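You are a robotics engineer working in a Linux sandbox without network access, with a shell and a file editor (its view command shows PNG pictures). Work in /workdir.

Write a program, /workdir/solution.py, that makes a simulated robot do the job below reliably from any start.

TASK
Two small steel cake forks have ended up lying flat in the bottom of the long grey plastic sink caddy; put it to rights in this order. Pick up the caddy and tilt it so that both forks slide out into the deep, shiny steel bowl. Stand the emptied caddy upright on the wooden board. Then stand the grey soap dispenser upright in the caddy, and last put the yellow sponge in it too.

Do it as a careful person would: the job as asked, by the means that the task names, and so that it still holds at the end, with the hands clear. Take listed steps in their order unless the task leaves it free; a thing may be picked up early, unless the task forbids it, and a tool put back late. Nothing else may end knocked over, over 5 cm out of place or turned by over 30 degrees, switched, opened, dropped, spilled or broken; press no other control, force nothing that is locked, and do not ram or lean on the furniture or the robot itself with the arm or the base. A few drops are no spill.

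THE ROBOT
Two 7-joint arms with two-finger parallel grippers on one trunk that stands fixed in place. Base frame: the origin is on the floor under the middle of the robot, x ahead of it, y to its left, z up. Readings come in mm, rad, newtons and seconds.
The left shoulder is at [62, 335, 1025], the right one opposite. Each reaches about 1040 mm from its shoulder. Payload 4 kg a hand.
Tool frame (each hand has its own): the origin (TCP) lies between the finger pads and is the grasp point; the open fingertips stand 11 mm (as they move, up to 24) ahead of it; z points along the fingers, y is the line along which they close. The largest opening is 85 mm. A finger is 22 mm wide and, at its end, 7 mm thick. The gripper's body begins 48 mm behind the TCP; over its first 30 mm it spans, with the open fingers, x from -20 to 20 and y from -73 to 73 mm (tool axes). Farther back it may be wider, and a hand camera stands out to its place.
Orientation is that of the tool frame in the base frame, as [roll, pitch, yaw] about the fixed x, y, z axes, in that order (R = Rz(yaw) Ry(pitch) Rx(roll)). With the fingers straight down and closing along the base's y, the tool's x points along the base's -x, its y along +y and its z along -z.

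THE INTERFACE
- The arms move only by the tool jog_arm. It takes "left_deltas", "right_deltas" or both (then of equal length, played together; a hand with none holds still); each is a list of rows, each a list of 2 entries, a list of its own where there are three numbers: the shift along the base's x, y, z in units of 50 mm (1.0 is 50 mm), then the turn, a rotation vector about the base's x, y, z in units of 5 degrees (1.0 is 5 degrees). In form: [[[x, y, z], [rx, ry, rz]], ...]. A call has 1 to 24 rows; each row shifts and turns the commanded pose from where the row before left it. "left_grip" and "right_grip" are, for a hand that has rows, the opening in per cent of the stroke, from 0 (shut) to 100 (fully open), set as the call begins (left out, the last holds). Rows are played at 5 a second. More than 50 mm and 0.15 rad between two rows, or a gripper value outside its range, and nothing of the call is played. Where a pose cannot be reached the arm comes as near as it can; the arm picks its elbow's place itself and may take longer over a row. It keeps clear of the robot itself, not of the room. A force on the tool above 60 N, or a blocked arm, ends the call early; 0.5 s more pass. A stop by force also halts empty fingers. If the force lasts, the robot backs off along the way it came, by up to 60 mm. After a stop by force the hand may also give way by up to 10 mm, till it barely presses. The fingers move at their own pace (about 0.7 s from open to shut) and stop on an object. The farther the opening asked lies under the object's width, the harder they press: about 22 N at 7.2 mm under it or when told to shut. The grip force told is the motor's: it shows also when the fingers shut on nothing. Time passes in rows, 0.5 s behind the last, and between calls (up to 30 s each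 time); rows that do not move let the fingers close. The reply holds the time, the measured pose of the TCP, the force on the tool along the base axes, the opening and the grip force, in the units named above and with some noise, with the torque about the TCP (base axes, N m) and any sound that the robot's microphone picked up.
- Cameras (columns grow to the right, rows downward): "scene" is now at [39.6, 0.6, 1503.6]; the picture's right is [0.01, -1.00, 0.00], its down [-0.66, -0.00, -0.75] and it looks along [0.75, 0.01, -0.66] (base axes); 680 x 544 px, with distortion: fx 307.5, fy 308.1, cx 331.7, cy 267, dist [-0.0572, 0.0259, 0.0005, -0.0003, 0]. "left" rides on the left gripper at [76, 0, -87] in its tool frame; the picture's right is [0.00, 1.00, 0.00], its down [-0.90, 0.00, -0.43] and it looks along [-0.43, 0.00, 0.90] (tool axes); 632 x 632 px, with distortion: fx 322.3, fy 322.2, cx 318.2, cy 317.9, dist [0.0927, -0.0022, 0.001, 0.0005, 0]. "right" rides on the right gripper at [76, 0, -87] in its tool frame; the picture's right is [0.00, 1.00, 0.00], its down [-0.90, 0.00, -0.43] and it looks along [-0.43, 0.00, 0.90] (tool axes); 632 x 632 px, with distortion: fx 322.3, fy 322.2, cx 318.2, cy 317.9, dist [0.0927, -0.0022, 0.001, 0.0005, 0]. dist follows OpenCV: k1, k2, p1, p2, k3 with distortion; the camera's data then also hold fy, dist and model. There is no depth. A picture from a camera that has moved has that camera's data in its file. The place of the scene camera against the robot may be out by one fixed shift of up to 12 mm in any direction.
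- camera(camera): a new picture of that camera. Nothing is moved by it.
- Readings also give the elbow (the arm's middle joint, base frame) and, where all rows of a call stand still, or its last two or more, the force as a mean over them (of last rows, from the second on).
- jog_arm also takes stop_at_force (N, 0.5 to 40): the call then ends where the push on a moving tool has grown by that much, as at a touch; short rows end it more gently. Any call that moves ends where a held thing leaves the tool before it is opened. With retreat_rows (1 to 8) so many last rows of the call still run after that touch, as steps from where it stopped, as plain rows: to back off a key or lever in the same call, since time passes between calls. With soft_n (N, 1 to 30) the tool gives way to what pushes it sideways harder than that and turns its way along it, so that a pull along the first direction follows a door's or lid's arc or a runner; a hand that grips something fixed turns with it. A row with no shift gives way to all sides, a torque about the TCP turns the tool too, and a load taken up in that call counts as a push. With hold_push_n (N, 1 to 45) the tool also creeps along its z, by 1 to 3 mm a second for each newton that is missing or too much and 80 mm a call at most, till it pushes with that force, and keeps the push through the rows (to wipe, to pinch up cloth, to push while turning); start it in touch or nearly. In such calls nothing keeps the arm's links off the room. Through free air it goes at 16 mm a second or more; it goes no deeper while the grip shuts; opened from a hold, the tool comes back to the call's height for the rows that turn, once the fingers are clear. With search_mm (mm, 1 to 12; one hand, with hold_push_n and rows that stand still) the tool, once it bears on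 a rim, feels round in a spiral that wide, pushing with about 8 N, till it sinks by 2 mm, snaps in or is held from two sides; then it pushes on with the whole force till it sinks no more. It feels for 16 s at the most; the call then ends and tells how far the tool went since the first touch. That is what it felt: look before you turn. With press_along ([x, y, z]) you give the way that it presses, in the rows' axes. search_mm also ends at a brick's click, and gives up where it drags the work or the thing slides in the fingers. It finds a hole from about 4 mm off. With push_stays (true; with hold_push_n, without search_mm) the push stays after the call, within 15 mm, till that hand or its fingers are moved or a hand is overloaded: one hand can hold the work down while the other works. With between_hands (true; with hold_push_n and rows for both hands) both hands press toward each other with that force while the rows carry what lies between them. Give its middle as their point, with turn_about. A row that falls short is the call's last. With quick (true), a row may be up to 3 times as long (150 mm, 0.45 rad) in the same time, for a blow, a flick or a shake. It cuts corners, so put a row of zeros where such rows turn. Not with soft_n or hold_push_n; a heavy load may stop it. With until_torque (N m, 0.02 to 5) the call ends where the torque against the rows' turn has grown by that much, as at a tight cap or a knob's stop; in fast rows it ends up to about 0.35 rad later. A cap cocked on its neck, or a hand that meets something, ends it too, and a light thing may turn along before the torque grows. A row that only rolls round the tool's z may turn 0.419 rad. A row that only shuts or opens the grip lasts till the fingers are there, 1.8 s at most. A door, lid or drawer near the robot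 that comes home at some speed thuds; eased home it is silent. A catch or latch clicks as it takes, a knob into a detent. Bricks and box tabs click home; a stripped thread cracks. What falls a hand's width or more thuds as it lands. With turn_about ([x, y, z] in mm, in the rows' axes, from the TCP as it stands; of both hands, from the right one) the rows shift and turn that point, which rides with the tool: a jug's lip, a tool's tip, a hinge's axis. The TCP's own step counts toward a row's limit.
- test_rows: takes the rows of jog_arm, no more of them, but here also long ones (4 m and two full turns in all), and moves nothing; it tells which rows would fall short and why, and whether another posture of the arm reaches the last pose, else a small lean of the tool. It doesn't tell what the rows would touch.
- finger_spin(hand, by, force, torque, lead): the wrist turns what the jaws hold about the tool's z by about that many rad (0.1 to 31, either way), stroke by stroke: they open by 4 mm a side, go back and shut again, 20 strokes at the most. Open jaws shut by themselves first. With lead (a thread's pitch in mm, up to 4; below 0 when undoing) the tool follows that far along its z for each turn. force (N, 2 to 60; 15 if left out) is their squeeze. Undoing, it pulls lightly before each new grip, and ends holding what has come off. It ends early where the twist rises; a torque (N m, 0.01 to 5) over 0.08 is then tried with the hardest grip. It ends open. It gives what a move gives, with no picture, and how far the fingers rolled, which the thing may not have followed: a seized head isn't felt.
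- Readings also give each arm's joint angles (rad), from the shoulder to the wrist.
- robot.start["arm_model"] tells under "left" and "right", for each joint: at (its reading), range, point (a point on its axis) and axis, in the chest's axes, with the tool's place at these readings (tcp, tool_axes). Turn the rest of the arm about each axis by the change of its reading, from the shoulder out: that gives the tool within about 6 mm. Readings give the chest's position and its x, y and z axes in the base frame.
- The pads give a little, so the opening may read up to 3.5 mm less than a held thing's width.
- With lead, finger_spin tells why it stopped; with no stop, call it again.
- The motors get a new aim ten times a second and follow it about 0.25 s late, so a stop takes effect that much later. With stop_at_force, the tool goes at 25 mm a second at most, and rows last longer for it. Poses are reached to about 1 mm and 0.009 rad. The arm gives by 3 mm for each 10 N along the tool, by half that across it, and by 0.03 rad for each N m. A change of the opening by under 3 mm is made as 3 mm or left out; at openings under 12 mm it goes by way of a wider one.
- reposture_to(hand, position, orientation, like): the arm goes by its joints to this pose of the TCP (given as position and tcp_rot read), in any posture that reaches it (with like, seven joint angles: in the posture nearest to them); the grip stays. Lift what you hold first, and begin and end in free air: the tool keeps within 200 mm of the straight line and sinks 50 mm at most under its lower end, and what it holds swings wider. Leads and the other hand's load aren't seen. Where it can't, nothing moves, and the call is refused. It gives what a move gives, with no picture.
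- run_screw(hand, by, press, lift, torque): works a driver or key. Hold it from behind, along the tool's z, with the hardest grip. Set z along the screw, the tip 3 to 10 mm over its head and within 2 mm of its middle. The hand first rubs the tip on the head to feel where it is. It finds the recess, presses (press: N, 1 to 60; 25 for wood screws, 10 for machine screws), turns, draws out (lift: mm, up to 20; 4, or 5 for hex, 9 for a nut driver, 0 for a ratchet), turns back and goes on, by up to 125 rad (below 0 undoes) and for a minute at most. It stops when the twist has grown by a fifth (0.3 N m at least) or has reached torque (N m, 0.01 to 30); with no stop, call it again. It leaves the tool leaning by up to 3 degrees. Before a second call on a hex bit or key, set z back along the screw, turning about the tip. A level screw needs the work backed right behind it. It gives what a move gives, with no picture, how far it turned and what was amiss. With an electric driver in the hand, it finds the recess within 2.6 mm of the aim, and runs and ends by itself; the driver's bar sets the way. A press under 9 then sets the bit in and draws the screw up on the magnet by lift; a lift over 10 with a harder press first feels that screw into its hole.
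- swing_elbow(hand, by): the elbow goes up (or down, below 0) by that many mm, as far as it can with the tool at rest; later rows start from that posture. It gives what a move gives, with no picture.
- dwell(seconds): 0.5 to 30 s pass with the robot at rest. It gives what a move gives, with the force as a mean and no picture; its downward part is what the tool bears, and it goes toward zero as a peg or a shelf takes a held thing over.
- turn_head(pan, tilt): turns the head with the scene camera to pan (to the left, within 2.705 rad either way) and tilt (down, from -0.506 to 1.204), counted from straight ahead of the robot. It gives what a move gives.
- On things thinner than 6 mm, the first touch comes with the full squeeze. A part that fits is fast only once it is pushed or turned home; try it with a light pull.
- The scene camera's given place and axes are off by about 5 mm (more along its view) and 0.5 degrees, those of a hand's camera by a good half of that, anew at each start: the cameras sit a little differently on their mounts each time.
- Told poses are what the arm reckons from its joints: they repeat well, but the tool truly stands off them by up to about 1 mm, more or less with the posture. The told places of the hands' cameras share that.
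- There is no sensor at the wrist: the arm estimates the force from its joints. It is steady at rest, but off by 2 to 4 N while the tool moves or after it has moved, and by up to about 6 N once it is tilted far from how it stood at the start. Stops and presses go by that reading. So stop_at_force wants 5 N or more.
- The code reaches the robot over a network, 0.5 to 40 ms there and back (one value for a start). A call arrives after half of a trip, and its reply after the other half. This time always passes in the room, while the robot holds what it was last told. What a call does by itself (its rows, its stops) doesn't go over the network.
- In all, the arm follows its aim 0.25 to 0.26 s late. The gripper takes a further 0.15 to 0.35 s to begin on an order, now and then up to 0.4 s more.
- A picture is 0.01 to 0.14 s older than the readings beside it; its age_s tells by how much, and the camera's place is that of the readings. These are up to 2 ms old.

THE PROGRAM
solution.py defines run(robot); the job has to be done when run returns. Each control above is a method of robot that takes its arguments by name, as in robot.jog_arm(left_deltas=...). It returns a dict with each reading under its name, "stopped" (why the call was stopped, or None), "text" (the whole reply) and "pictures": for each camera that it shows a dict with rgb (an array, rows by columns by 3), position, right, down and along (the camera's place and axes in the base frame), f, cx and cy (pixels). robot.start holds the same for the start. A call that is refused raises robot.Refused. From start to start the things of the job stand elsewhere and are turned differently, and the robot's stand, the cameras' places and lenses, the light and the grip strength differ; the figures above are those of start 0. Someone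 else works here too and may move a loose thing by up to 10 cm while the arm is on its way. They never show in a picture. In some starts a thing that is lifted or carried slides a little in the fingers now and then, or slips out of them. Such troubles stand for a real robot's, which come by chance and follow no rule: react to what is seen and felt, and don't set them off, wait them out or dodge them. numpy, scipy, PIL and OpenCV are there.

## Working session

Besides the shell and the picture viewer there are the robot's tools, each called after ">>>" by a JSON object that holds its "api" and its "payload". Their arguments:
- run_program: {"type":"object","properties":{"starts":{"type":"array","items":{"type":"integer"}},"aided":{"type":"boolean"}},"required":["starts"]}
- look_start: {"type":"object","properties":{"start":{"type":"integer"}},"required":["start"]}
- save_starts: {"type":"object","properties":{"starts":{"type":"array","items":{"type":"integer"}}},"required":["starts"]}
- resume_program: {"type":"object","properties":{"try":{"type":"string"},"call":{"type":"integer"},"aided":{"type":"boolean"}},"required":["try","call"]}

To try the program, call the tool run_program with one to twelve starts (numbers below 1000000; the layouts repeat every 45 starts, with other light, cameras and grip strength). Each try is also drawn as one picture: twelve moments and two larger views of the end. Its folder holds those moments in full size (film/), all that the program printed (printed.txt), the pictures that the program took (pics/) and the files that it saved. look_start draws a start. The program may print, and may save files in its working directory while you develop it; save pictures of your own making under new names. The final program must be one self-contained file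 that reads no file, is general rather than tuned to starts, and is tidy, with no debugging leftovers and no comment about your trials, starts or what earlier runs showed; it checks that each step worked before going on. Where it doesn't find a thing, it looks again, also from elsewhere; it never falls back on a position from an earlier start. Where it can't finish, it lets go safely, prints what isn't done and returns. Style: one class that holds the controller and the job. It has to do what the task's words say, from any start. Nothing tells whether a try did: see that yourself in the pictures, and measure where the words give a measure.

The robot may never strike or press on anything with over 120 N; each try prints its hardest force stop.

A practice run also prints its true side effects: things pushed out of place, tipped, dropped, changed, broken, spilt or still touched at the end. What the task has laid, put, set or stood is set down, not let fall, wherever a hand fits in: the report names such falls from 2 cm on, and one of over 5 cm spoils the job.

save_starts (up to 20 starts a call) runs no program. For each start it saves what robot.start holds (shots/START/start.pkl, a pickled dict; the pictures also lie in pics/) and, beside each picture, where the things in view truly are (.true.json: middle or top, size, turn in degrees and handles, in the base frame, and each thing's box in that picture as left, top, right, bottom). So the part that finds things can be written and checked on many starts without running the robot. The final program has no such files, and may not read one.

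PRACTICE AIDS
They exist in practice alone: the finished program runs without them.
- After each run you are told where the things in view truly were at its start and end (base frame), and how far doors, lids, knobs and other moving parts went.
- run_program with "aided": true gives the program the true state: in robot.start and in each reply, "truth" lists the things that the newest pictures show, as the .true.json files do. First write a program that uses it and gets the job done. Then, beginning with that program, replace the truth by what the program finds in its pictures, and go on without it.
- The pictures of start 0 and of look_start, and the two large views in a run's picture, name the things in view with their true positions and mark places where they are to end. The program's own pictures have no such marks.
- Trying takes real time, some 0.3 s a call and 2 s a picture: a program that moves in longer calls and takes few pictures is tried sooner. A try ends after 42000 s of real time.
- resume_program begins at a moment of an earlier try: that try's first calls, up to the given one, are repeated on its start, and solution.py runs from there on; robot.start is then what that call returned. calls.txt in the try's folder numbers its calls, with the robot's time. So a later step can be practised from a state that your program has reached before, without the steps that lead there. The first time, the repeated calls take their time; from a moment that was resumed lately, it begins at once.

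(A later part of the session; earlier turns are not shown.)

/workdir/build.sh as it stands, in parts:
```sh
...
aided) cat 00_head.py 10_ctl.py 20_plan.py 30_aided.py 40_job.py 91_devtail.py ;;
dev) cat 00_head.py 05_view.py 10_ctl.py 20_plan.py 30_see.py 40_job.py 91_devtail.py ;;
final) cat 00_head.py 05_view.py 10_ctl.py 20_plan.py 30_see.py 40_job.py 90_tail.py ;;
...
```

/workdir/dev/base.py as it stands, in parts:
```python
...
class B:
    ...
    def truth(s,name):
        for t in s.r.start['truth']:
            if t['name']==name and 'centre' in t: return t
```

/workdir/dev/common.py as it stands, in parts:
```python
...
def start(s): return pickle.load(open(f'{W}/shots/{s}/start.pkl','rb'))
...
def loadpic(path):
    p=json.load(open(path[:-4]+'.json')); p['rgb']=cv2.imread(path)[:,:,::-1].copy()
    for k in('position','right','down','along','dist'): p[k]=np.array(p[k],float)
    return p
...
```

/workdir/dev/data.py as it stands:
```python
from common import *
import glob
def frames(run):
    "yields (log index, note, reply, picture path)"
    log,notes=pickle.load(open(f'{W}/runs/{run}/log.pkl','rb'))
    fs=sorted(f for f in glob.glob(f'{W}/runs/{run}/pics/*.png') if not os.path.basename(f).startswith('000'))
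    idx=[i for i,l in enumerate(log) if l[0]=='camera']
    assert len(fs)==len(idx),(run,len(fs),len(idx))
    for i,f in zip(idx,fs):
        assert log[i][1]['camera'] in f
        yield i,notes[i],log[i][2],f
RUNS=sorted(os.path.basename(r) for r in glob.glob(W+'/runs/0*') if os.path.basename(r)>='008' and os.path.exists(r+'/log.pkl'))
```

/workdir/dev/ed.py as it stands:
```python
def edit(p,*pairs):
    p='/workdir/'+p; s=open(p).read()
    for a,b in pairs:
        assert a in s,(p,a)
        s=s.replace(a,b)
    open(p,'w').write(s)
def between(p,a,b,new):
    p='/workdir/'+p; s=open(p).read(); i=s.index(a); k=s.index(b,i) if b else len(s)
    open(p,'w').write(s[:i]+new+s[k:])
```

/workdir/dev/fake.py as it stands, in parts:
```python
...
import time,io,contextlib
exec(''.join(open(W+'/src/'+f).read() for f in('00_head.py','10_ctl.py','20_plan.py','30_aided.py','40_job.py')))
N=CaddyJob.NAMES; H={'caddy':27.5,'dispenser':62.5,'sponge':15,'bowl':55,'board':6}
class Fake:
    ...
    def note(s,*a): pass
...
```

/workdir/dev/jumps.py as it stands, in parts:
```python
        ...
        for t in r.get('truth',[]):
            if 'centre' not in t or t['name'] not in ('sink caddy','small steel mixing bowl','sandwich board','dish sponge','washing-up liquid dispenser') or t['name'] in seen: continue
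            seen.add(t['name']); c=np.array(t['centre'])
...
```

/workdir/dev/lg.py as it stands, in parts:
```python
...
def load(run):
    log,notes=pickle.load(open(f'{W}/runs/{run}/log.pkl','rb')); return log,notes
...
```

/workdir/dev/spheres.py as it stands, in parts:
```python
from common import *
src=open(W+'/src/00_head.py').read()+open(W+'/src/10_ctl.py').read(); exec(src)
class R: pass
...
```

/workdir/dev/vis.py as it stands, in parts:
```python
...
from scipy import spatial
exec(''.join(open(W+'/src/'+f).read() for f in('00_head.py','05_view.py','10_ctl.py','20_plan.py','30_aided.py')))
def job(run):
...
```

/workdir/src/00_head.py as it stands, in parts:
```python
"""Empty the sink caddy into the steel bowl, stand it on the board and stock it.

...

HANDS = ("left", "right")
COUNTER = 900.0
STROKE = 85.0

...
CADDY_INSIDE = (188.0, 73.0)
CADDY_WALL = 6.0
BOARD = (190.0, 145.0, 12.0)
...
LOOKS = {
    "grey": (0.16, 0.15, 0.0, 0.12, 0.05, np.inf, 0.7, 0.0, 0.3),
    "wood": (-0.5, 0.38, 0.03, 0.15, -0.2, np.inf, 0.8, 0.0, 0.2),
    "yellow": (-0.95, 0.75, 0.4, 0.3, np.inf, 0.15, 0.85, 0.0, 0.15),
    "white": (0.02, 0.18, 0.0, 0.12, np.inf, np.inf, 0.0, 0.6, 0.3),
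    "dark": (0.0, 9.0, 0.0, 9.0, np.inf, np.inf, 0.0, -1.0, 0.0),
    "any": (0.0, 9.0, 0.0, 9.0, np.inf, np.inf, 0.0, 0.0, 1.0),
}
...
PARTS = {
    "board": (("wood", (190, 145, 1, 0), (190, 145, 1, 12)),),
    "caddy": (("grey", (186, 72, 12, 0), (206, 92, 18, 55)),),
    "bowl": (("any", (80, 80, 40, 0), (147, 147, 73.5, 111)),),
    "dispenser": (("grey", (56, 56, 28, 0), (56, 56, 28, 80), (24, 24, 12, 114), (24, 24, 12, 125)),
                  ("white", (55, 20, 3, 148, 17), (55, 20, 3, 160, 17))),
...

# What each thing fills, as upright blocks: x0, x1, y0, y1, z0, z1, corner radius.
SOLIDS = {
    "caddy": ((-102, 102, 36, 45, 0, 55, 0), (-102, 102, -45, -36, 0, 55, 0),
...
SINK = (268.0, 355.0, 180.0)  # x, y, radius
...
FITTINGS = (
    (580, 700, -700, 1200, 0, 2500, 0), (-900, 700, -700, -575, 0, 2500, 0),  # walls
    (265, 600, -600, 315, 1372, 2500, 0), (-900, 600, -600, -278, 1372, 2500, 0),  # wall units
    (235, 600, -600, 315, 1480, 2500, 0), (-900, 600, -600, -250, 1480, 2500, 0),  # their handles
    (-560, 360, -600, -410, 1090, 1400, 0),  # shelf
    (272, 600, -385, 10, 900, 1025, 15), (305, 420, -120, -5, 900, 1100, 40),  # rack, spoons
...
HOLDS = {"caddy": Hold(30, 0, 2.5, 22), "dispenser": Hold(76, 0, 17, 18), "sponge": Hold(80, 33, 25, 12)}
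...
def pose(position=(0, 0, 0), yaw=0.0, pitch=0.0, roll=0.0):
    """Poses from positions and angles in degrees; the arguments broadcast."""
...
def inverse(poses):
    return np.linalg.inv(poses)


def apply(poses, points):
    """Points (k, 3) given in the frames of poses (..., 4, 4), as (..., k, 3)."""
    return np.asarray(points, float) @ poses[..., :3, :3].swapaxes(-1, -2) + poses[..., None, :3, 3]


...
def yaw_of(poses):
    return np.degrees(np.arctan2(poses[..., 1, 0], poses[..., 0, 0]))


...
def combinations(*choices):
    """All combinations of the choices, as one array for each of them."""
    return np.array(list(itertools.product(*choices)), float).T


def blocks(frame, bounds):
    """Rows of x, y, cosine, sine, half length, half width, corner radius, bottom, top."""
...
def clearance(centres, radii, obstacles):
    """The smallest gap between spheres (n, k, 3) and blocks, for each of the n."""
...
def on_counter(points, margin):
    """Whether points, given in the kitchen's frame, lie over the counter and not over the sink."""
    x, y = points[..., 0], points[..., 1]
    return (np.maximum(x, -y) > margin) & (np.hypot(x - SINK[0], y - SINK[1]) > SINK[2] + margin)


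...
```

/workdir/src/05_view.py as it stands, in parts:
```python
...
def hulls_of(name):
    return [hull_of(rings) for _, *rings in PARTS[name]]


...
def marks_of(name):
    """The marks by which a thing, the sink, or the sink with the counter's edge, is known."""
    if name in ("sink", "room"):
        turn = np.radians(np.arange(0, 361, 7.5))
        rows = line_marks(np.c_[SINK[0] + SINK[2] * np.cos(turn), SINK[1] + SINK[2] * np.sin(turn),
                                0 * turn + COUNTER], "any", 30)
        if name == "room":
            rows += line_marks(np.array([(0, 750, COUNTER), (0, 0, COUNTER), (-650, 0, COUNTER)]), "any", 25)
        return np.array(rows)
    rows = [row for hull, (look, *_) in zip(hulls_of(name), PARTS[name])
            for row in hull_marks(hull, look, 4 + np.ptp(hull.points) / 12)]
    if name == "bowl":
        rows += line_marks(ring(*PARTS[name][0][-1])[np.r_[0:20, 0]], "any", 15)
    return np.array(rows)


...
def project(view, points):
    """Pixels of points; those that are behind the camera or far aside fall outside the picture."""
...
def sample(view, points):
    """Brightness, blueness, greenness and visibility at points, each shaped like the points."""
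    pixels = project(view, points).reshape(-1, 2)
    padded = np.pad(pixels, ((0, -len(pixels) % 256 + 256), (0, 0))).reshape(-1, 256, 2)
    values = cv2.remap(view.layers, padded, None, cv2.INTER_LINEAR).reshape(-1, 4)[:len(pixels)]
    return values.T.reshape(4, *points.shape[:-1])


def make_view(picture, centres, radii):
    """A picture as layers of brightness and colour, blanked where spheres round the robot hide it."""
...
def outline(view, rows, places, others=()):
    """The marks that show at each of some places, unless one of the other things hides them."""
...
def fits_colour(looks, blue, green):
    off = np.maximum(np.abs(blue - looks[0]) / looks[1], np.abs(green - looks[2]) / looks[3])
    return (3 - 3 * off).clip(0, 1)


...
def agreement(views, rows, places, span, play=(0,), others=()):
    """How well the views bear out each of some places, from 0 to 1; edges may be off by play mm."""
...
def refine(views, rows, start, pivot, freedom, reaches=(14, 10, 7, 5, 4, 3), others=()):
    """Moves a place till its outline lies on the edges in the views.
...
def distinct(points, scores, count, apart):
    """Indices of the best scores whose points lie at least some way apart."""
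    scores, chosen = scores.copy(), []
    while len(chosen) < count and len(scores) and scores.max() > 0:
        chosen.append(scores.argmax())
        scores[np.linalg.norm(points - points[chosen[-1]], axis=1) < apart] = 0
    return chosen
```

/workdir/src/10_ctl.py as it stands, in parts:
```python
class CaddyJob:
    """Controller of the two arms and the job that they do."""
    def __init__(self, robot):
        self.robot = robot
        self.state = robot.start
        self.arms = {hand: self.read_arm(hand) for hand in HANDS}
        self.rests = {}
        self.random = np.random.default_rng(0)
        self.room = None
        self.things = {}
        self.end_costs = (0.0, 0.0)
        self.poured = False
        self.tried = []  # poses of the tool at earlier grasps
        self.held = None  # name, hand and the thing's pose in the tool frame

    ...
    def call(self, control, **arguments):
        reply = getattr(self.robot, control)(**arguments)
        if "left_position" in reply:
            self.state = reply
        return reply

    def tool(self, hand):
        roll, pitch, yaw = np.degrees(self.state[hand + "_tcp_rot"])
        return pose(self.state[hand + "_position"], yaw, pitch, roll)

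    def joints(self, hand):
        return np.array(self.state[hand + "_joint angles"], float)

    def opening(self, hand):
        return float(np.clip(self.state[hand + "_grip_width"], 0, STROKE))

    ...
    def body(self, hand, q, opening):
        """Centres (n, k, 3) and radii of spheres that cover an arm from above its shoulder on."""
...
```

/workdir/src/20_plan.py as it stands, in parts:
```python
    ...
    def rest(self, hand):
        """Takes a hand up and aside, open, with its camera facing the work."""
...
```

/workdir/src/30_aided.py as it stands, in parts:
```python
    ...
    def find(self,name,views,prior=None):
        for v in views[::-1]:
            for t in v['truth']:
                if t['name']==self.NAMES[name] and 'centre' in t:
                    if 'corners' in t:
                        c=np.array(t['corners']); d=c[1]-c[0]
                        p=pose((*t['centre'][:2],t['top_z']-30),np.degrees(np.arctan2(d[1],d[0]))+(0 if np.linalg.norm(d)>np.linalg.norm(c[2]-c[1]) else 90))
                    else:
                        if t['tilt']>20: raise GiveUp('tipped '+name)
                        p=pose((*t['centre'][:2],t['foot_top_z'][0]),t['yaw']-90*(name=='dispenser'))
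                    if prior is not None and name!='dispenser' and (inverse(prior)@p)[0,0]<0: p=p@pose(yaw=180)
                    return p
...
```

View /workdir/pics/z.png

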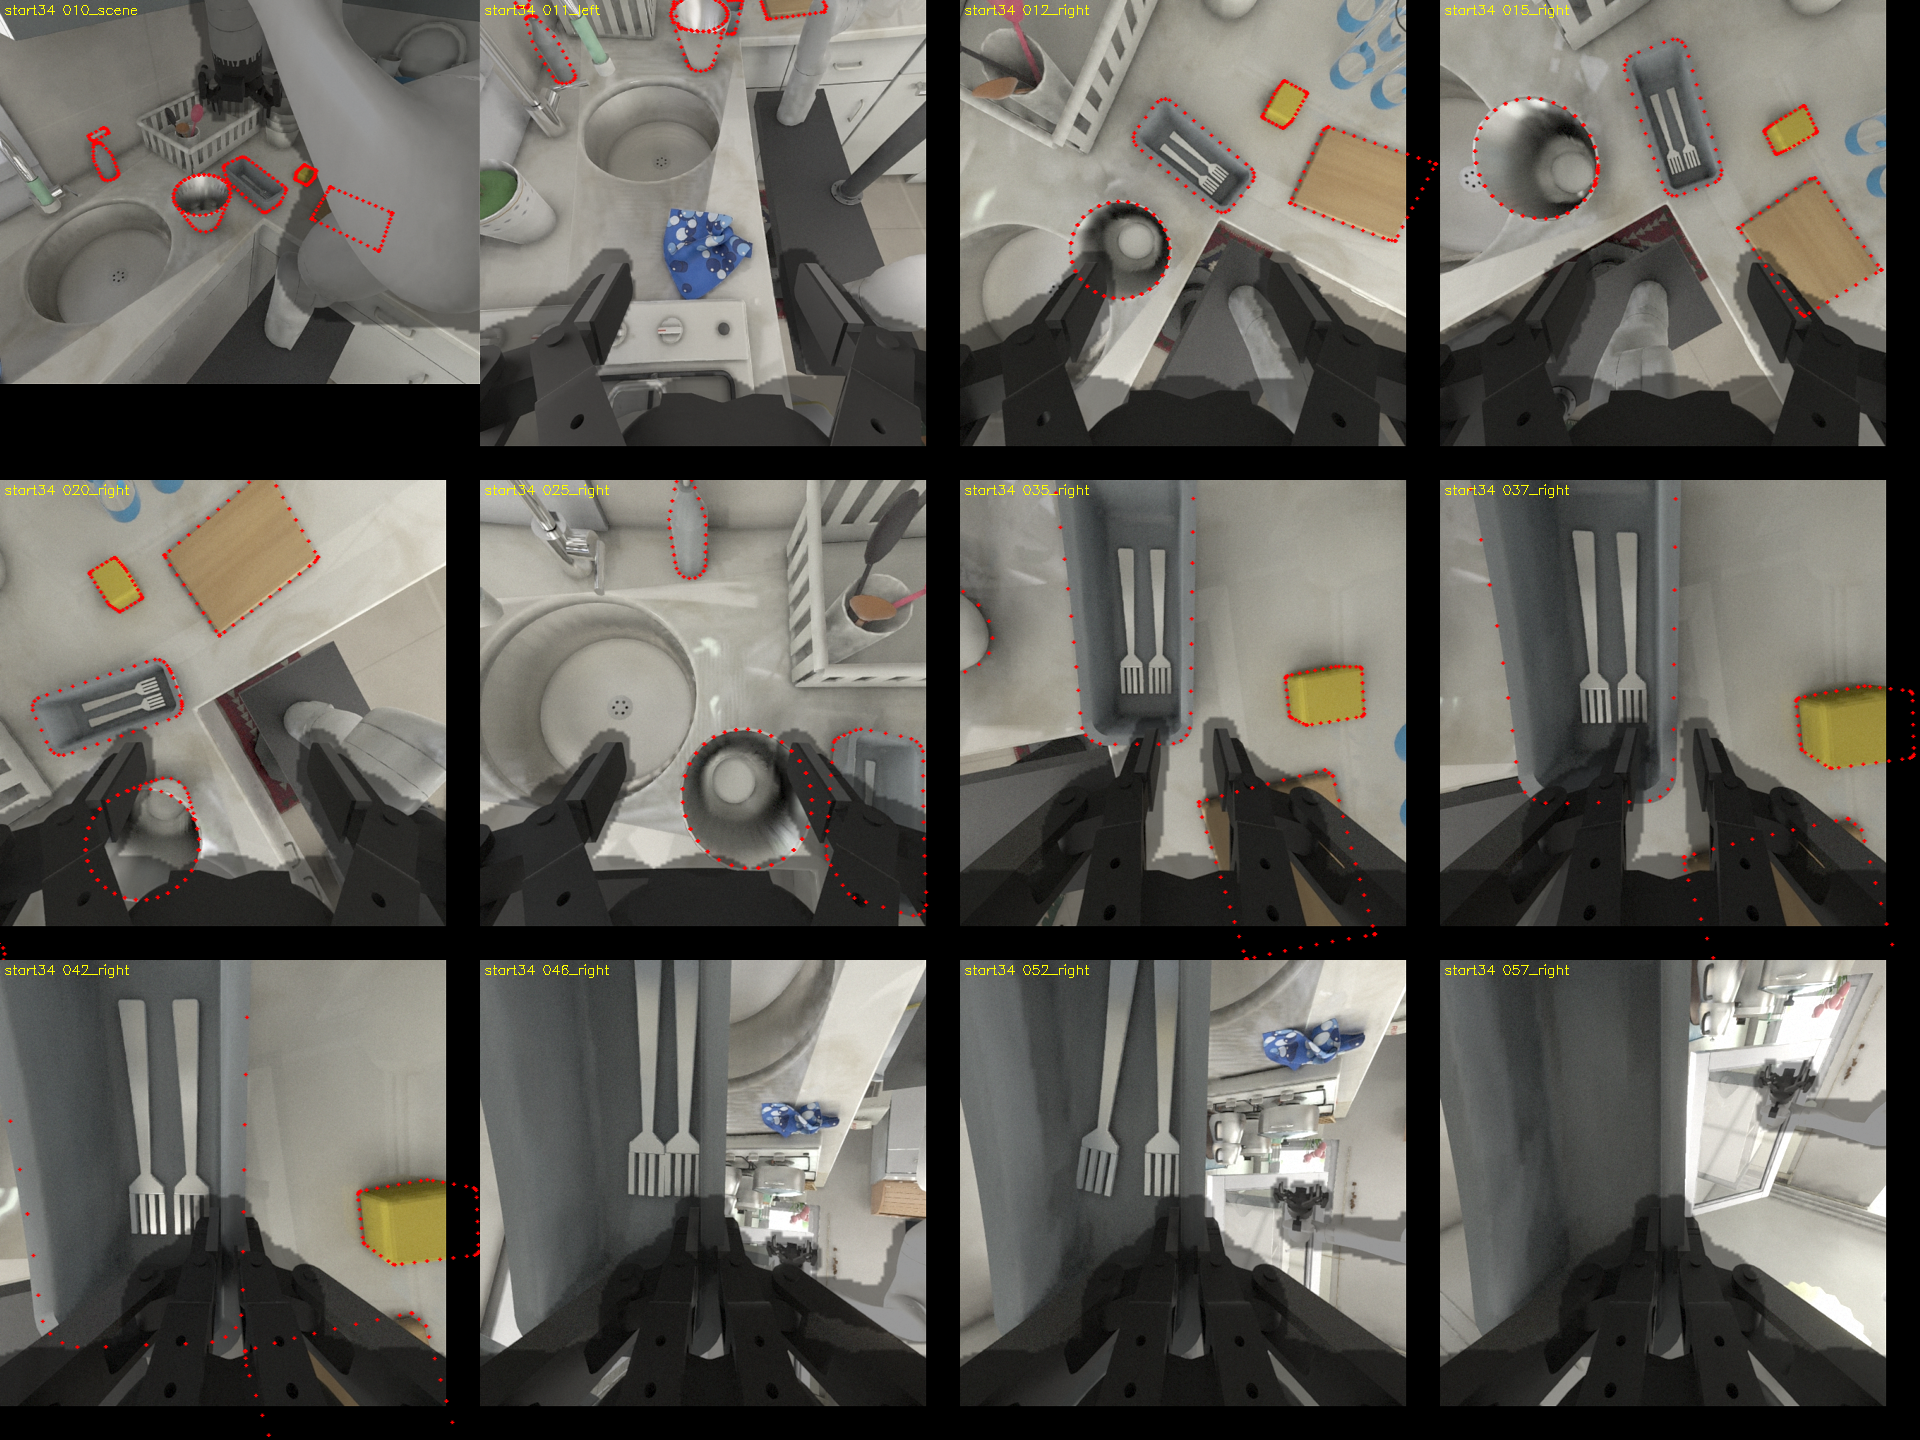

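```bash
cd /workdir && cat > src/30_see.py <<'EOF'

    # ------------------------------------------------------------------------------ seeing

    def snap(self, camera):
        """A new view by one of the cameras."""
        picture = self.call("camera", camera=camera)["pictures"][camera]
        self.robot.note(self, camera)
        return self.view_of(camera, picture)

    def view_of(self, camera, picture):
        """A picture with the arms blanked out and with the counter's colour taken as neutral."""
        centres, radii = zip(*(self.body(hand, self.joints(hand)[None], self.opening(hand)) for hand in HANDS))
        view = make_view(picture, np.concatenate(centres, 1)[0], np.concatenate(radii) + 4)
        view.frame = view.frame @ self.mounts[camera]
        if self.held:
            name, hand, grip = self.held
            view.load = ((name, self.tool(hand) @ grip),)
        elif self.room is not None:
            _, blue, green, shown = sample(view, self.free_spots(25))
            self.tints[camera] += list(np.c_[blue, green][shown > 0.99])
        if self.tints[camera]:
            view.layers[..., 1:3] -= np.median(self.tints[camera], axis=0)
        return view

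    def free_spots(self, step):
        """Points on the counter that none of the fittings takes up."""
        spots = combinations(np.arange(-750, 580, step), np.arange(-570, 800, step), (COUNTER,)).T
        spots = spots[on_counter(spots, 0)]
        gaps = clearance(spots[:, None] + (0, 0, 20), np.zeros(1), blocks(pose(), FITTINGS))
        return apply(self.room, spots[gaps > 0])

    def find_room(self, view):
        """The kitchen's frame, from the sink and the counter's edge in a view, and how well it fits."""
        sink = pose((-SINK[0], -SINK[1], 0))
        middles = combinations(range(150, 1100, 12), range(-900, 900, 12), (0,)).T
        scores = agreement([view], marks_of("sink"), pose(middles) @ sink, 6, (-4, 4))
        found = []
        for best in distinct(middles, scores, 6, 50):
            room = refine([view], marks_of("sink"), pose(middles[best]) @ sink, pose(), (0, 0, 0, 30, 30, 0))
            rooms = room @ inverse(sink) @ pose(yaw=np.arange(0, 360, 1.0)) @ sink
            room = rooms[agreement([view], marks_of("room"), rooms, 5, (-8, 0, 8)).argmax()]
            found.append(refine([view], marks_of("room"), room, room, (0, 0, 0.05, 30, 30, 0)))
        scores = agreement([view], marks_of("room"), np.array(found), 3, (-4, 0, 4))
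        return found[scores.argmax()], np.sort(scores)[::-1]
EOF
python3 - <<'EOF'
import sys; sys.path.insert(0,'/workdir/dev')
from ed import *
edit('src/10_ctl.py',("        self.room = None\n","        self.mounts = {camera: pose() for camera in CAMERAS}  # corrections of the cameras' frames\n        self.tints = {camera: [] for camera in CAMERAS}  # the counter's colour as each camera sees it\n        self.room = None\n"))
edit('src/00_head.py',('HANDS = ("left", "right")\n','HANDS = ("left", "right")\nCAMERAS = ("scene", *HANDS)\n'))
EOF
cat > dev/see.py <<'EOF'
from data import *
import types,time
SRC=lambda *fs:''.join(open(W+'/src/'+f).read() for f in fs)
exec(SRC('00_head.py','05_view.py','10_ctl.py','20_plan.py','30_see.py','40_job.py'))
NAMES={'caddy':'sink caddy','bowl':'small steel mixing bowl','board':'sandwich board','sponge':'dish sponge','dispenser':'washing-up liquid dispenser'}
def true_room(s):
    sp=truth(s%45)['dish sponge']['centre']
    return (pose(yaw=45) if sp[1]>-500 else pose((sp[0]-450,0,0)))@pose((447,-480,0))
def true_place(name,T):
    for t in T:
        if t['name']==NAMES[name] and 'centre' in t:
            if 'corners' in t:
                c=np.array(t['corners']); d=c[1]-c[0]
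                return pose((*t['centre'][:2],t['top_z']-30),np.degrees(np.arctan2(d[1],d[0]))+(0 if np.linalg.norm(d)>np.linalg.norm(c[2]-c[1]) else 90))
            if t['tilt']>20: return None
            return pose((*t['centre'][:2],t['foot_top_z'][0]),t['yaw']-90*(name=='dispenser'))
def mkjob(st):
    class R: start=st
    return CaddyJob(R)
def show(v,rgb,items,crop=None,size=500,label=''):
    im=(255*(rgb[...,::-1]/255.)**.7*(.6+.4*v.layers[...,3:])).astype(np.uint8); M=np.array([[1.,0,0],[0,1,0]])*size/max(im.shape)
    if crop is not None:
        u=project(v,crop[0][None])[0]; k=size/(crop[1]*v.focus[0]/np.linalg.norm(crop[0]-v.frame[:3,3])); k=max(k,size/640); M=np.array([[k,0,size/2-k*u[0]],[0,k,size/2-k*u[1]]])
    im=cv2.warpAffine(im,M,(size,size),flags=cv2.INTER_CUBIC)
    for rows,P,c in items:
        p=outline(v,rows,P[None]).points
        for u in project(v,p)@M[:,:2].T+M[:,2]: cv2.circle(im,tuple((u*8).astype(int).tolist()),10,c,-1,cv2.LINE_AA,3)
    cv2.putText(im,label,(4,14),0,.45,(0,255,255))
    return im
def sheet(ims,cols):
    while len(ims)%cols: ims.append(ims[0]*0)
    cv2.imwrite(W+'/pics/z.png',np.vstack([np.hstack(ims[i:i+cols]) for i in range(0,len(ims),cols)]))
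EOF
cat > dev/t_room.py <<'EOF'
from see import *
for s in range(35):
    st=start(s); j=mkjob(st); t=time.time()
    v=j.view_of('scene',st['pictures']['scene']); r,sc=j.find_room(v); e=inverse(true_room(s))@r
    print(s,e[:2,3].round(),yaw_of(e).round(1),sc[:3].round(2),round(time.time()-t,1))
EOF
cd dev; export OMP_NUM_THREADS=1; python t_room.py
```

```text
0 [  4. -11.] 1.4 [0.69 0.51 0.5 ] 1.0
1 [ 7. -1.] -0.2 [0.66 0.58 0.56] 0.7
2 [ 2. -8.] 1.4 [0.7  0.56 0.55] 0.7
3 [17.  3.] 1.2 [0.66 0.58 0.55] 0.8
4 [-13.   1.] -0.5 [0.62 0.58 0.57] 0.7
5 [-22. -16.] -94.8 [0.58 0.58 0.57] 0.7
6 [-2.  4.] 0.7 [0.68 0.54 0.53] 0.8
7 [  1. -14.] 0.4 [0.67 0.52 0.51] 0.7
8 [ 19. -10.] 1.5 [0.68 0.62 0.56] 0.7
9 [ 9. -7.] 1.4 [0.71 0.53 0.52] 0.8
10 [12. -4.] 1.4 [0.72 0.6  0.58] 0.7
11 [  8. -18.] 0.5 [0.69 0.62 0.54] 0.8
12 [ 23. -10.] 1.0 [0.69 0.53 0.5 ] 0.8
13 [18. -7.] 0.9 [0.69 0.55 0.54] 0.7
14 [  8. -23.] 1.1 [0.67 0.57 0.57] 0.7
15 [-10.  -2.] 1.2 [0.72 0.58 0.57] 0.8
16 [-2. -8.] 1.1 [0.69 0.55 0.52] 0.7
17 [10. -6.] 0.6 [0.64 0.56 0.56] 0.7
18 [  5. -11.] 0.3 [0.73 0.64 0.56] 0.8
19 [  6. -14.] 1.5 [0.7  0.58 0.58] 0.8
20 [10. -7.] 1.5 [0.72 0.57 0.56] 0.7
21 [ 6. -3.] 0.1 [0.72 0.68 0.64] 0.9
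22 [ 10. -11.] 0.8 [0.67 0.62 0.57] 0.7
23 [ 12. -13.] 0.9 [0.7  0.53 0.52] 0.7
24 [-1. -1.] 0.5 [0.68 0.54 0.5 ] 0.9
25 [28. -7.] 1.4 [0.68 0.57 0.56] 0.7
26 [16. -8.] 0.6 [0.68 0.58 0.54] 0.7
27 [ 16. -10.] 0.9 [0.75 0.6  0.56] 0.8
28 [  9. -14.] 0.2 [0.71 0.54 0.52] 0.7
29 [  1. -12.] 1.0 [0.66 0.57 0.55] 0.7
30 [ 11. -16.] 0.5 [0.67 0.55 0.55] 0.8
31 [ 0. -7.] 0.2 [0.65 0.58 0.57] 0.7
32 [10. -6.] 1.1 [0.68 0.56 0.54] 0.7
33 [ 13. -11.] -0.0 [0.67 0.53 0.49] 0.9
34 [ 2. -8.] 1.2 [0.67 0.58 0.58] 0.7
```

```bash
cd /workdir/dev; export OMP_NUM_THREADS=1; cat > t_room2.py <<'EOF'
from see import *
ims=[]
for s in map(int,sys.argv[1:]):
    st=start(s); j=mkjob(st)
    v=j.view_of('scene',st['pictures']['scene']); r,sc=j.find_room(v)
    ims.append(show(v,st['pictures']['scene']['rgb'],[(marks_of('room'),true_room(s),(0,0,255)),(marks_of('room'),r,(0,255,0))],size=800,label=str(s))[:640])
sheet(ims,2)
EOF
python t_room2.py 5 4 25 14
```

```text
(no output)
```

View /workdir/pics/z.png

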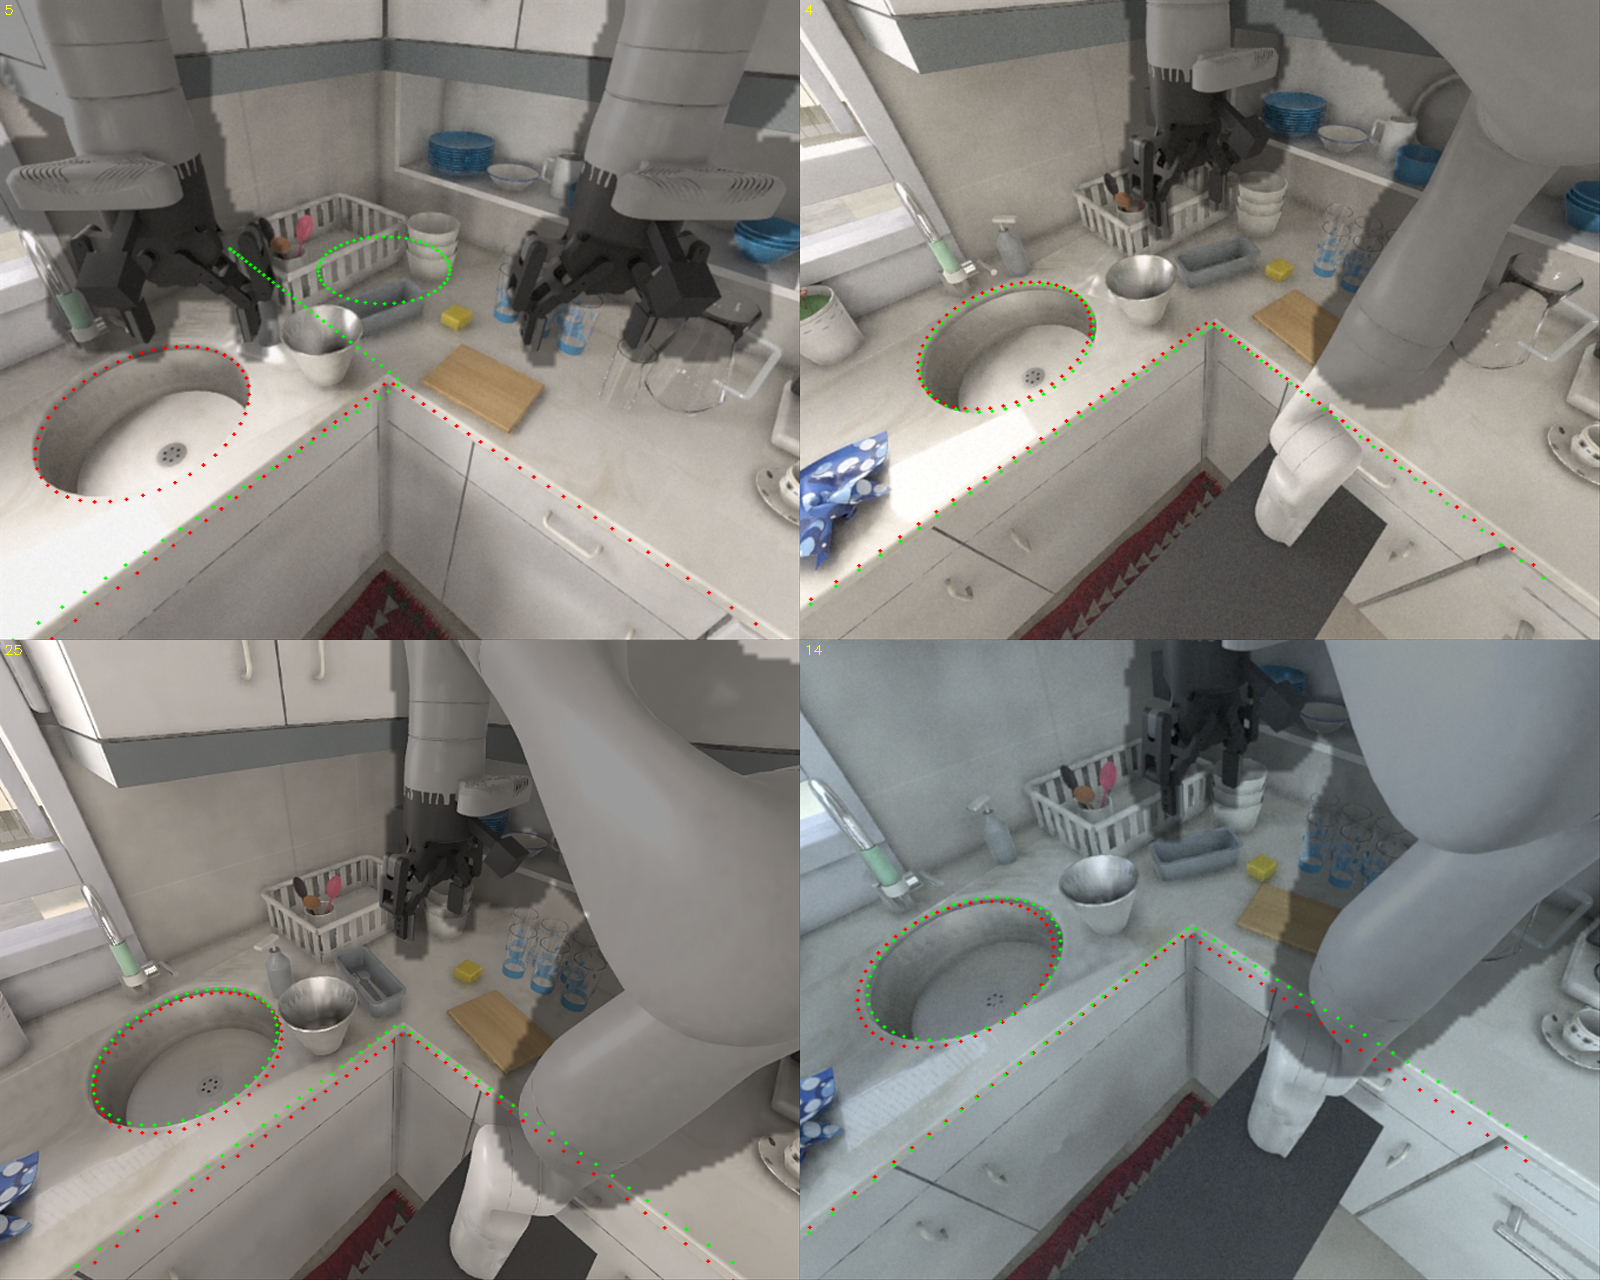

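```bash
cd /workdir/dev; export OMP_NUM_THREADS=1; python3 - <<'EOF'
from ed import *
edit('src/00_head.py',('''    "any": (''','''    "light": (0.0, 9.0, 0.0, 9.0, np.inf, np.inf, 0.0, 1.0, 0.0),
    "any": ('''))
edit('src/05_view.py',('0 * turn + COUNTER], "any", 30)','0 * turn + COUNTER], "dark", 30)'),('(-650, 0, COUNTER)]), "any", 25)','(-650, 0, COUNTER)]), "light", 25)'))
EOF
python t_room.py
```

```text
0 [-5. -2.] -0.2 [0.63 0.38 0.34] 0.9
1 [ 7. -1.] -0.3 [0.63 0.43 0.42] 0.7
2 [-7.  0.] -0.2 [0.64 0.47 0.44] 0.7
3 [ 7. 11.] -0.2 [0.59 0.4  0.38] 0.7
4 [-16.   1.] -0.7 [0.58 0.39 0.39] 0.7
5 [17. -1.] 0.1 [0.58 0.4  0.35] 0.7
6 [-13.  12.] -0.7 [0.65 0.4  0.4 ] 0.7
7 [-6. -6.] -0.6 [0.63 0.43 0.4 ] 0.7
8 [11. -3.] 0.1 [0.65 0.45 0.43] 0.7
9 [-2.  3.] 0.0 [0.63 0.39 0.38] 0.7
10 [580. 677.] 173.0 [0.59 0.5  0.43] 0.7
11 [ 3. -8.] -0.2 [0.58 0.42 0.41] 0.7
12 [11. -1.] -0.5 [0.6  0.4  0.39] 0.6
13 [10.  2.] -0.2 [0.61 0.44 0.43] 0.7
14 [608. 623.] 167.0 [0.6  0.54 0.44] 0.7
15 [-17.   5.] 0.4 [0.64 0.43 0.42] 0.7
16 [-17.  -2.] 0.1 [0.59 0.42 0.41] 0.8
17 [4. 1.] -0.4 [0.58 0.43 0.38] 0.6
18 [ 1. -6.] -0.2 [0.65 0.59 0.46] 0.6
19 [-3. -4.] 0.2 [0.65 0.39 0.37] 0.7
20 [2. 3.] -0.2 [0.62 0.39 0.35] 0.7
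21 [ 2. -0.] -0.4 [0.64 0.5  0.43] 0.7
22 [ 2. -5.] -0.6 [0.65 0.48 0.43] 0.8
23 [-0. -4.] -0.7 [0.62 0.42 0.37] 0.7
24 [598. 650.] 168.0 [0.62 0.4  0.4 ] 0.7
25 [19.  1.] 0.0 [0.61 0.44 0.39] 0.7
26 [10.  2.] -0.5 [0.58 0.41 0.35] 0.7
27 [ 9. -3.] 0.0 [0.68 0.43 0.41] 0.7
28 [  8. -11.] 0.0 [0.68 0.46 0.41] 0.7
29 [-10.  -2.] -0.9 [0.63 0.46 0.44] 0.7
30 [-3. -6.] -1.4 [0.63 0.48 0.42] 0.7
31 [-71.  49.] -10.6 [0.52 0.45 0.43] 0.7
32 [-31.  26.] -5.0 [0.5  0.38 0.37] 0.7
33 [ 13. -10.] -0.1 [0.67 0.42 0.38] 0.6
34 [-2. -4.] 0.5 [0.67 0.43 0.42] 0.8
```

```bash
cd /workdir/dev; export OMP_NUM_THREADS=1; python3 - <<'EOF'
from ed import *
between('src/30_see.py','    def find_room(',None,'''    def find_room(self, view):
        """The kitchen's frame, from the sink and the counter's edge in a view, and how well it fits."""
        sink, rows = pose((-SINK[0], -SINK[1], 0)), marks_of("room")
        middles = combinations(range(150, 1100, 12), range(-900, 900, 12), (0,)).T
        scores = agreement([view], marks_of("sink"), pose(middles) @ sink, 6, (-4, 4))
        rooms = pose(middles[distinct(middles, scores, 150, 13), None], np.arange(0, 360, 1.5)) @ sink
        stands = inverse(rooms)[..., :3, 3]
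        rooms = rooms[(stands[..., 0] < -100) & (stands[..., 1] > 100)]
        scores = agreement([view], rows, rooms, 6, (-5, 5))
        rooms = np.array([refine([view], rows, room, room, (0, 0, 0.05, 30, 30, 0))
                          for room in rooms[distinct(rooms[:, :3, 3], scores, 5, 25)]])
        scores = agreement([view], rows, rooms, 3, (-4, 0, 4))
        return rooms[scores.argmax()], np.sort(scores)[::-1]
''')
EOF
python t_room.py
```

```text
0 [-5. -3.] -0.2 [0.63 0.51 0.5 ] 1.2
1 [10.  1.] 0.1 [0.62 0.62 0.56] 1.2
2 [-6.  1.] -0.2 [0.63 0.56 0.54] 1.1
3 [10. 11.] 0.1 [0.61 0.55 0.51] 1.3
4 [-5. -1.] -0.1 [0.61 0.55 0.45] 1.1
5 [19.  1.] 0.2 [0.58 0.58 0.56] 0.9
6 [-9. 10.] -0.3 [0.66 0.62 0.53] 1.2
7 [-5. -6.] -0.5 [0.62 0.52 0.52] 1.1
8 [12. -4.] 0.5 [0.66 0.64 0.53] 1.0
9 [1. 3.] 0.2 [0.62 0.6  0.55] 1.1
10 [1. 3.] -0.3 [0.57 0.52 0.51] 1.0
11 [ 1. -4.] -0.7 [0.57 0.57 0.56] 1.1
12 [11. -1.] -0.4 [0.6  0.48 0.48] 1.0
13 [12.  0.] 0.0 [0.63 0.61 0.61] 1.0
14 [ -2. -16.] -0.5 [0.62 0.56 0.53] 1.2
15 [-21.   8.] -0.2 [0.64 0.58 0.55] 1.1
16 [-2. -5.] 0.7 [0.6  0.57 0.52] 1.1
17 [ 6. -0.] -0.0 [0.58 0.52 0.46] 1.1
18 [ 1. -6.] -0.3 [0.66 0.64 0.59] 1.0
19 [-3. -4.] 0.4 [0.66 0.63 0.57] 1.0
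20 [-3.  3.] 0.1 [0.63 0.62 0.5 ] 1.1
21 [ 4. -1.] -0.1 [0.64 0.57 0.52] 1.1
22 [ 2. -5.] -0.6 [0.65 0.55 0.52] 1.2
23 [-1. -4.] -0.7 [0.62 0.51 0.5 ] 1.2
24 [-12.   7.] -0.9 [0.61 0.52 0.48] 1.1
25 [17.  2.] -0.3 [0.6  0.56 0.53] 1.3
26 [10.  2.] -0.6 [0.58 0.57 0.56] 1.0
27 [3. 0.] -0.6 [0.67 0.66 0.52] 1.2
28 [ 7. -8.] -0.2 [0.7  0.69 0.55] 1.0
29 [-10.  -2.] -1.0 [0.63 0.61 0.51] 1.2
30 [ 2. -7.] -1.0 [0.65 0.58 0.57] 1.2
31 [-6. -2.] -0.8 [0.57 0.55 0.52] 1.1
32 [5. 1.] 0.1 [0.59 0.52 0.44] 1.4
33 [13. -9.] 0.1 [0.67 0.67 0.56] 1.0
34 [-1. -4.] 0.5 [0.67 0.62 0.57] 1.2
```

```bash
cd /workdir/dev; export OMP_NUM_THREADS=1; python3 - <<'EOF'
from ed import *
edit('src/30_see.py',('return rooms[scores.argmax()], np.sort(scores)[::-1]','return rooms[scores.argmax()] if scores.max() > 0.45 else None'),
 ('''from the sink and the counter's edge in a view, and how well it fits."""''','''from the sink and the counter's edge in a view, or None."""'''))
s=open('/workdir/src/30_see.py').read()+'''
    def resting_spots(self, name):
        """Points on the counter, the board and the caddy's floor on which a thing may have come to rest."""
        spots = self.free_spots(10)
        for support, size, height in (("board", BOARD[:2], BOARD[2]), ("caddy", CADDY_INSIDE, CADDY_WALL)):
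            if support in self.things and name in HOLDS and name != support:
                over = np.abs(apply(inverse(self.things[support]), spots)[:, :2]) < np.array(size) / 2
                spots[over.all(1), 2] = self.things[support][2, 3] + height
        return spots

    def guesses(self, name, views):
        """Places in which a thing may lie, going by its colour alone."""
        spots, places = self.resting_spots(name), []
        for height, yaws, lie in LIES[name]:
            points = spots[:, None] + combinations((-10, 10), (-10, 10), (height,)).T
            _, blue, green, shown = np.stack([sample(view, points) for view in views], 1)
            shown = shown > 0.99
            fit = (fits_colour(LOOKS[PARTS[name][0][0]], blue, green) * shown).sum((0, 2)) / (shown.sum((0, 2)) + 1)
            likely = np.argsort(-fit)[:12000 // len(yaws)]
            places.append((pose(spots[likely[fit[likely] > 0.4], None], yaws) @ pose(*lie)).reshape(-1, 4, 4))
        return np.concatenate(places)

    def find(self, name, views, prior=None):
        """A thing's place as the views show it, or None."""
        rows = marks_of(name)
        others = [(other, place) for other, place in self.things.items()
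                  if other != name and not (self.held and self.held[0] == other)]
        places = self.guesses(name, views)
        scores = agreement(views, rows, places, 5, (-3, 3), others)
        starts = list(places[distinct(apply(places, [(0, 0, 0), (30, 0, 0)]).reshape(-1, 6), scores, 4, 25)])
        starts += [] if prior is None else [prior]
        if not starts:
            return None
        places = np.array([refine(views, rows, start, pose(start[:3, 3]), (0, 0, 0.3, 20, 20, 0), others=others)
                           for start in starts])
        scores = agreement(views, rows, places, 2.5, (-1.5, 1.5), others)
        self.dbg = places, scores
        return places[scores.argmax()] if scores.max() > 0.1 else None
'''
open('/workdir/src/30_see.py','w').write(s)
edit('src/00_head.py',('''
# What each thing fills''','''# The ways in which each thing can lie: the height at which its colour shows, the headings worth
# trying, and its pose (position, yaw, pitch, roll) over the point under its middle.
LIES = {
    "board": ((12, range(0, 180, 6), ()),),
    "caddy": ((30, range(0, 180, 6), ()),),
    "bowl": ((60, (0,), ()),),
    "dispenser": ((50, range(0, 360, 30), ()),
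                  *((28, range(0, 360, 10), ((0, 50, 28), 0, spin, 90)) for spin in (-90, 0, 180))),
    "sponge": ((20, range(0, 180, 15), ()), (30, range(0, 180, 15), ((0, 15, 23), 0, 0, 90)),
               (30, range(0, 180, 15), ((-15, 0, 26), 0, 90, 0))),
}

# What each thing fills'''))
EOF
cat > groups.py <<'EOF'
from see import *
def groups(run):
    "yields job, kind, [(view,rgb,truth,log index)], note"
    log,notes=pickle.load(open(f'{W}/runs/{run}/log.pkl','rb'))
    j=mkjob(log[0][2]); s=int(run.split('start')[1]); j.room=true_room(s); j.s=s; j.run_name=run
    F=list(frames(run)); k=0
    def kind(n):
        st=n['stack']
        for a in('survey','close_on','measure_load','inspect','has_moved','locate'):
            if a in st: return a
        return st[1] if st[0]=='overview' else 'forks'
    while k<len(F):
        kd=kind(F[k][1]); m=k+1
        if kd not in('close_on','measure_load','forks'):
            while m<len(F) and kind(F[m][1])==kd: m+=1
        out=[]
        for i,n,r,f in F[k:m]:
            j.state=n['state']; j.held=n['held']; j.things=dict(n['things']); p=loadpic(f)
            if hasattr(j,'pre'): j.pre(n,p)
            out.append((j.view_of(n['camera'],p),p['rgb'],r['truth'],i,n['camera']))
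        yield j,kd,out,F[m-1][1]
        k=m
def err(name,p,t):
    e=inverse(t)@p; y=yaw_of(e); y=0 if name=='bowl' else (y+180)%360-180 if name=='dispenser' else (y+90)%180-90
    return np.linalg.norm(e[:3,3]),y,e[:3,3]
EOF
cat > t_survey.py <<'EOF'
from groups import *
for run in RUNS[int(sys.argv[1])::2]:
    j,kd,out,n=next(groups(run)); assert kd=='survey'
    views=[o[0] for o in out[1:]]; T=list(truth(j.s%45).values()); j.things={}; L=f'{run:12s}'; t=time.time()
    for name in PARTS:
        p=j.find(name,views); tp=true_place(name,T)
        P,S=j.dbg; far=np.linalg.norm(P[:,:3,3]-P[S.argmax(),:3,3],axis=1)>25
        if p is None: L+=' | none'; continue
        j.things[name]=p; d,y,_=err(name,p,tp)
        L+=f' | {d:5.1f} {y:4.0f} {S.max():.2f} {S[far].max(initial=0):.2f}'
    print(L,round(time.time()-t),flush=True)
EOF
(python t_survey.py 0 > /tmp/a.txt 2>&1 & python t_survey.py 1 > /tmp/b.txt 2>&1; wait); cat /tmp/a.txt /tmp/b.txt
```

```text
bash:  3787 Killed                     python t_survey.py 1 > /tmp/b.txt 2>&1
```

```bash
cd /workdir/dev; export OMP_NUM_THREADS=1; cat /tmp/a.txt /tmp/b.txt; free -m; ps aux | grep t_survey | head -3; python - <<'EOF'
from groups import *
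for n in PARTS: print(n,marks_of(n).shape,[len(h.equations) for h in hulls_of(n)])
j,kd,out,n=next(groups(RUNS[0])); j.things={}
views=[o[0] for o in out[1:]]
for n in PARTS:
    t=time.time(); print(n,len(j.guesses(n,views)),time.time()-t, len(outline(views[2],marks_of(n),true_place(n,list(truth(0).values()))[None]).points))
EOF
```

```text
               total        used        free      shared  buff/cache   available
Mem:            3984         233        3853          13          43        3750
Swap:              0           0           0
agent     3809  0.0  0.0   4320  2656 ?        S    12:22   0:00 grep t_survey
board (124, 25) [76]
caddy (138, 25) [76]
bowl (176, 25) [60]
dispenser (244, 25) [92, 76]
sponge (156, 25) [76]
board 8670 0.03552436828613281 54
caddy 12000 0.03871631622314453 45
bowl 5394 0.03131818771362305 64
dispenser 41832 0.1074824333190918 58
sponge 1548 0.04833173751831055 46
```

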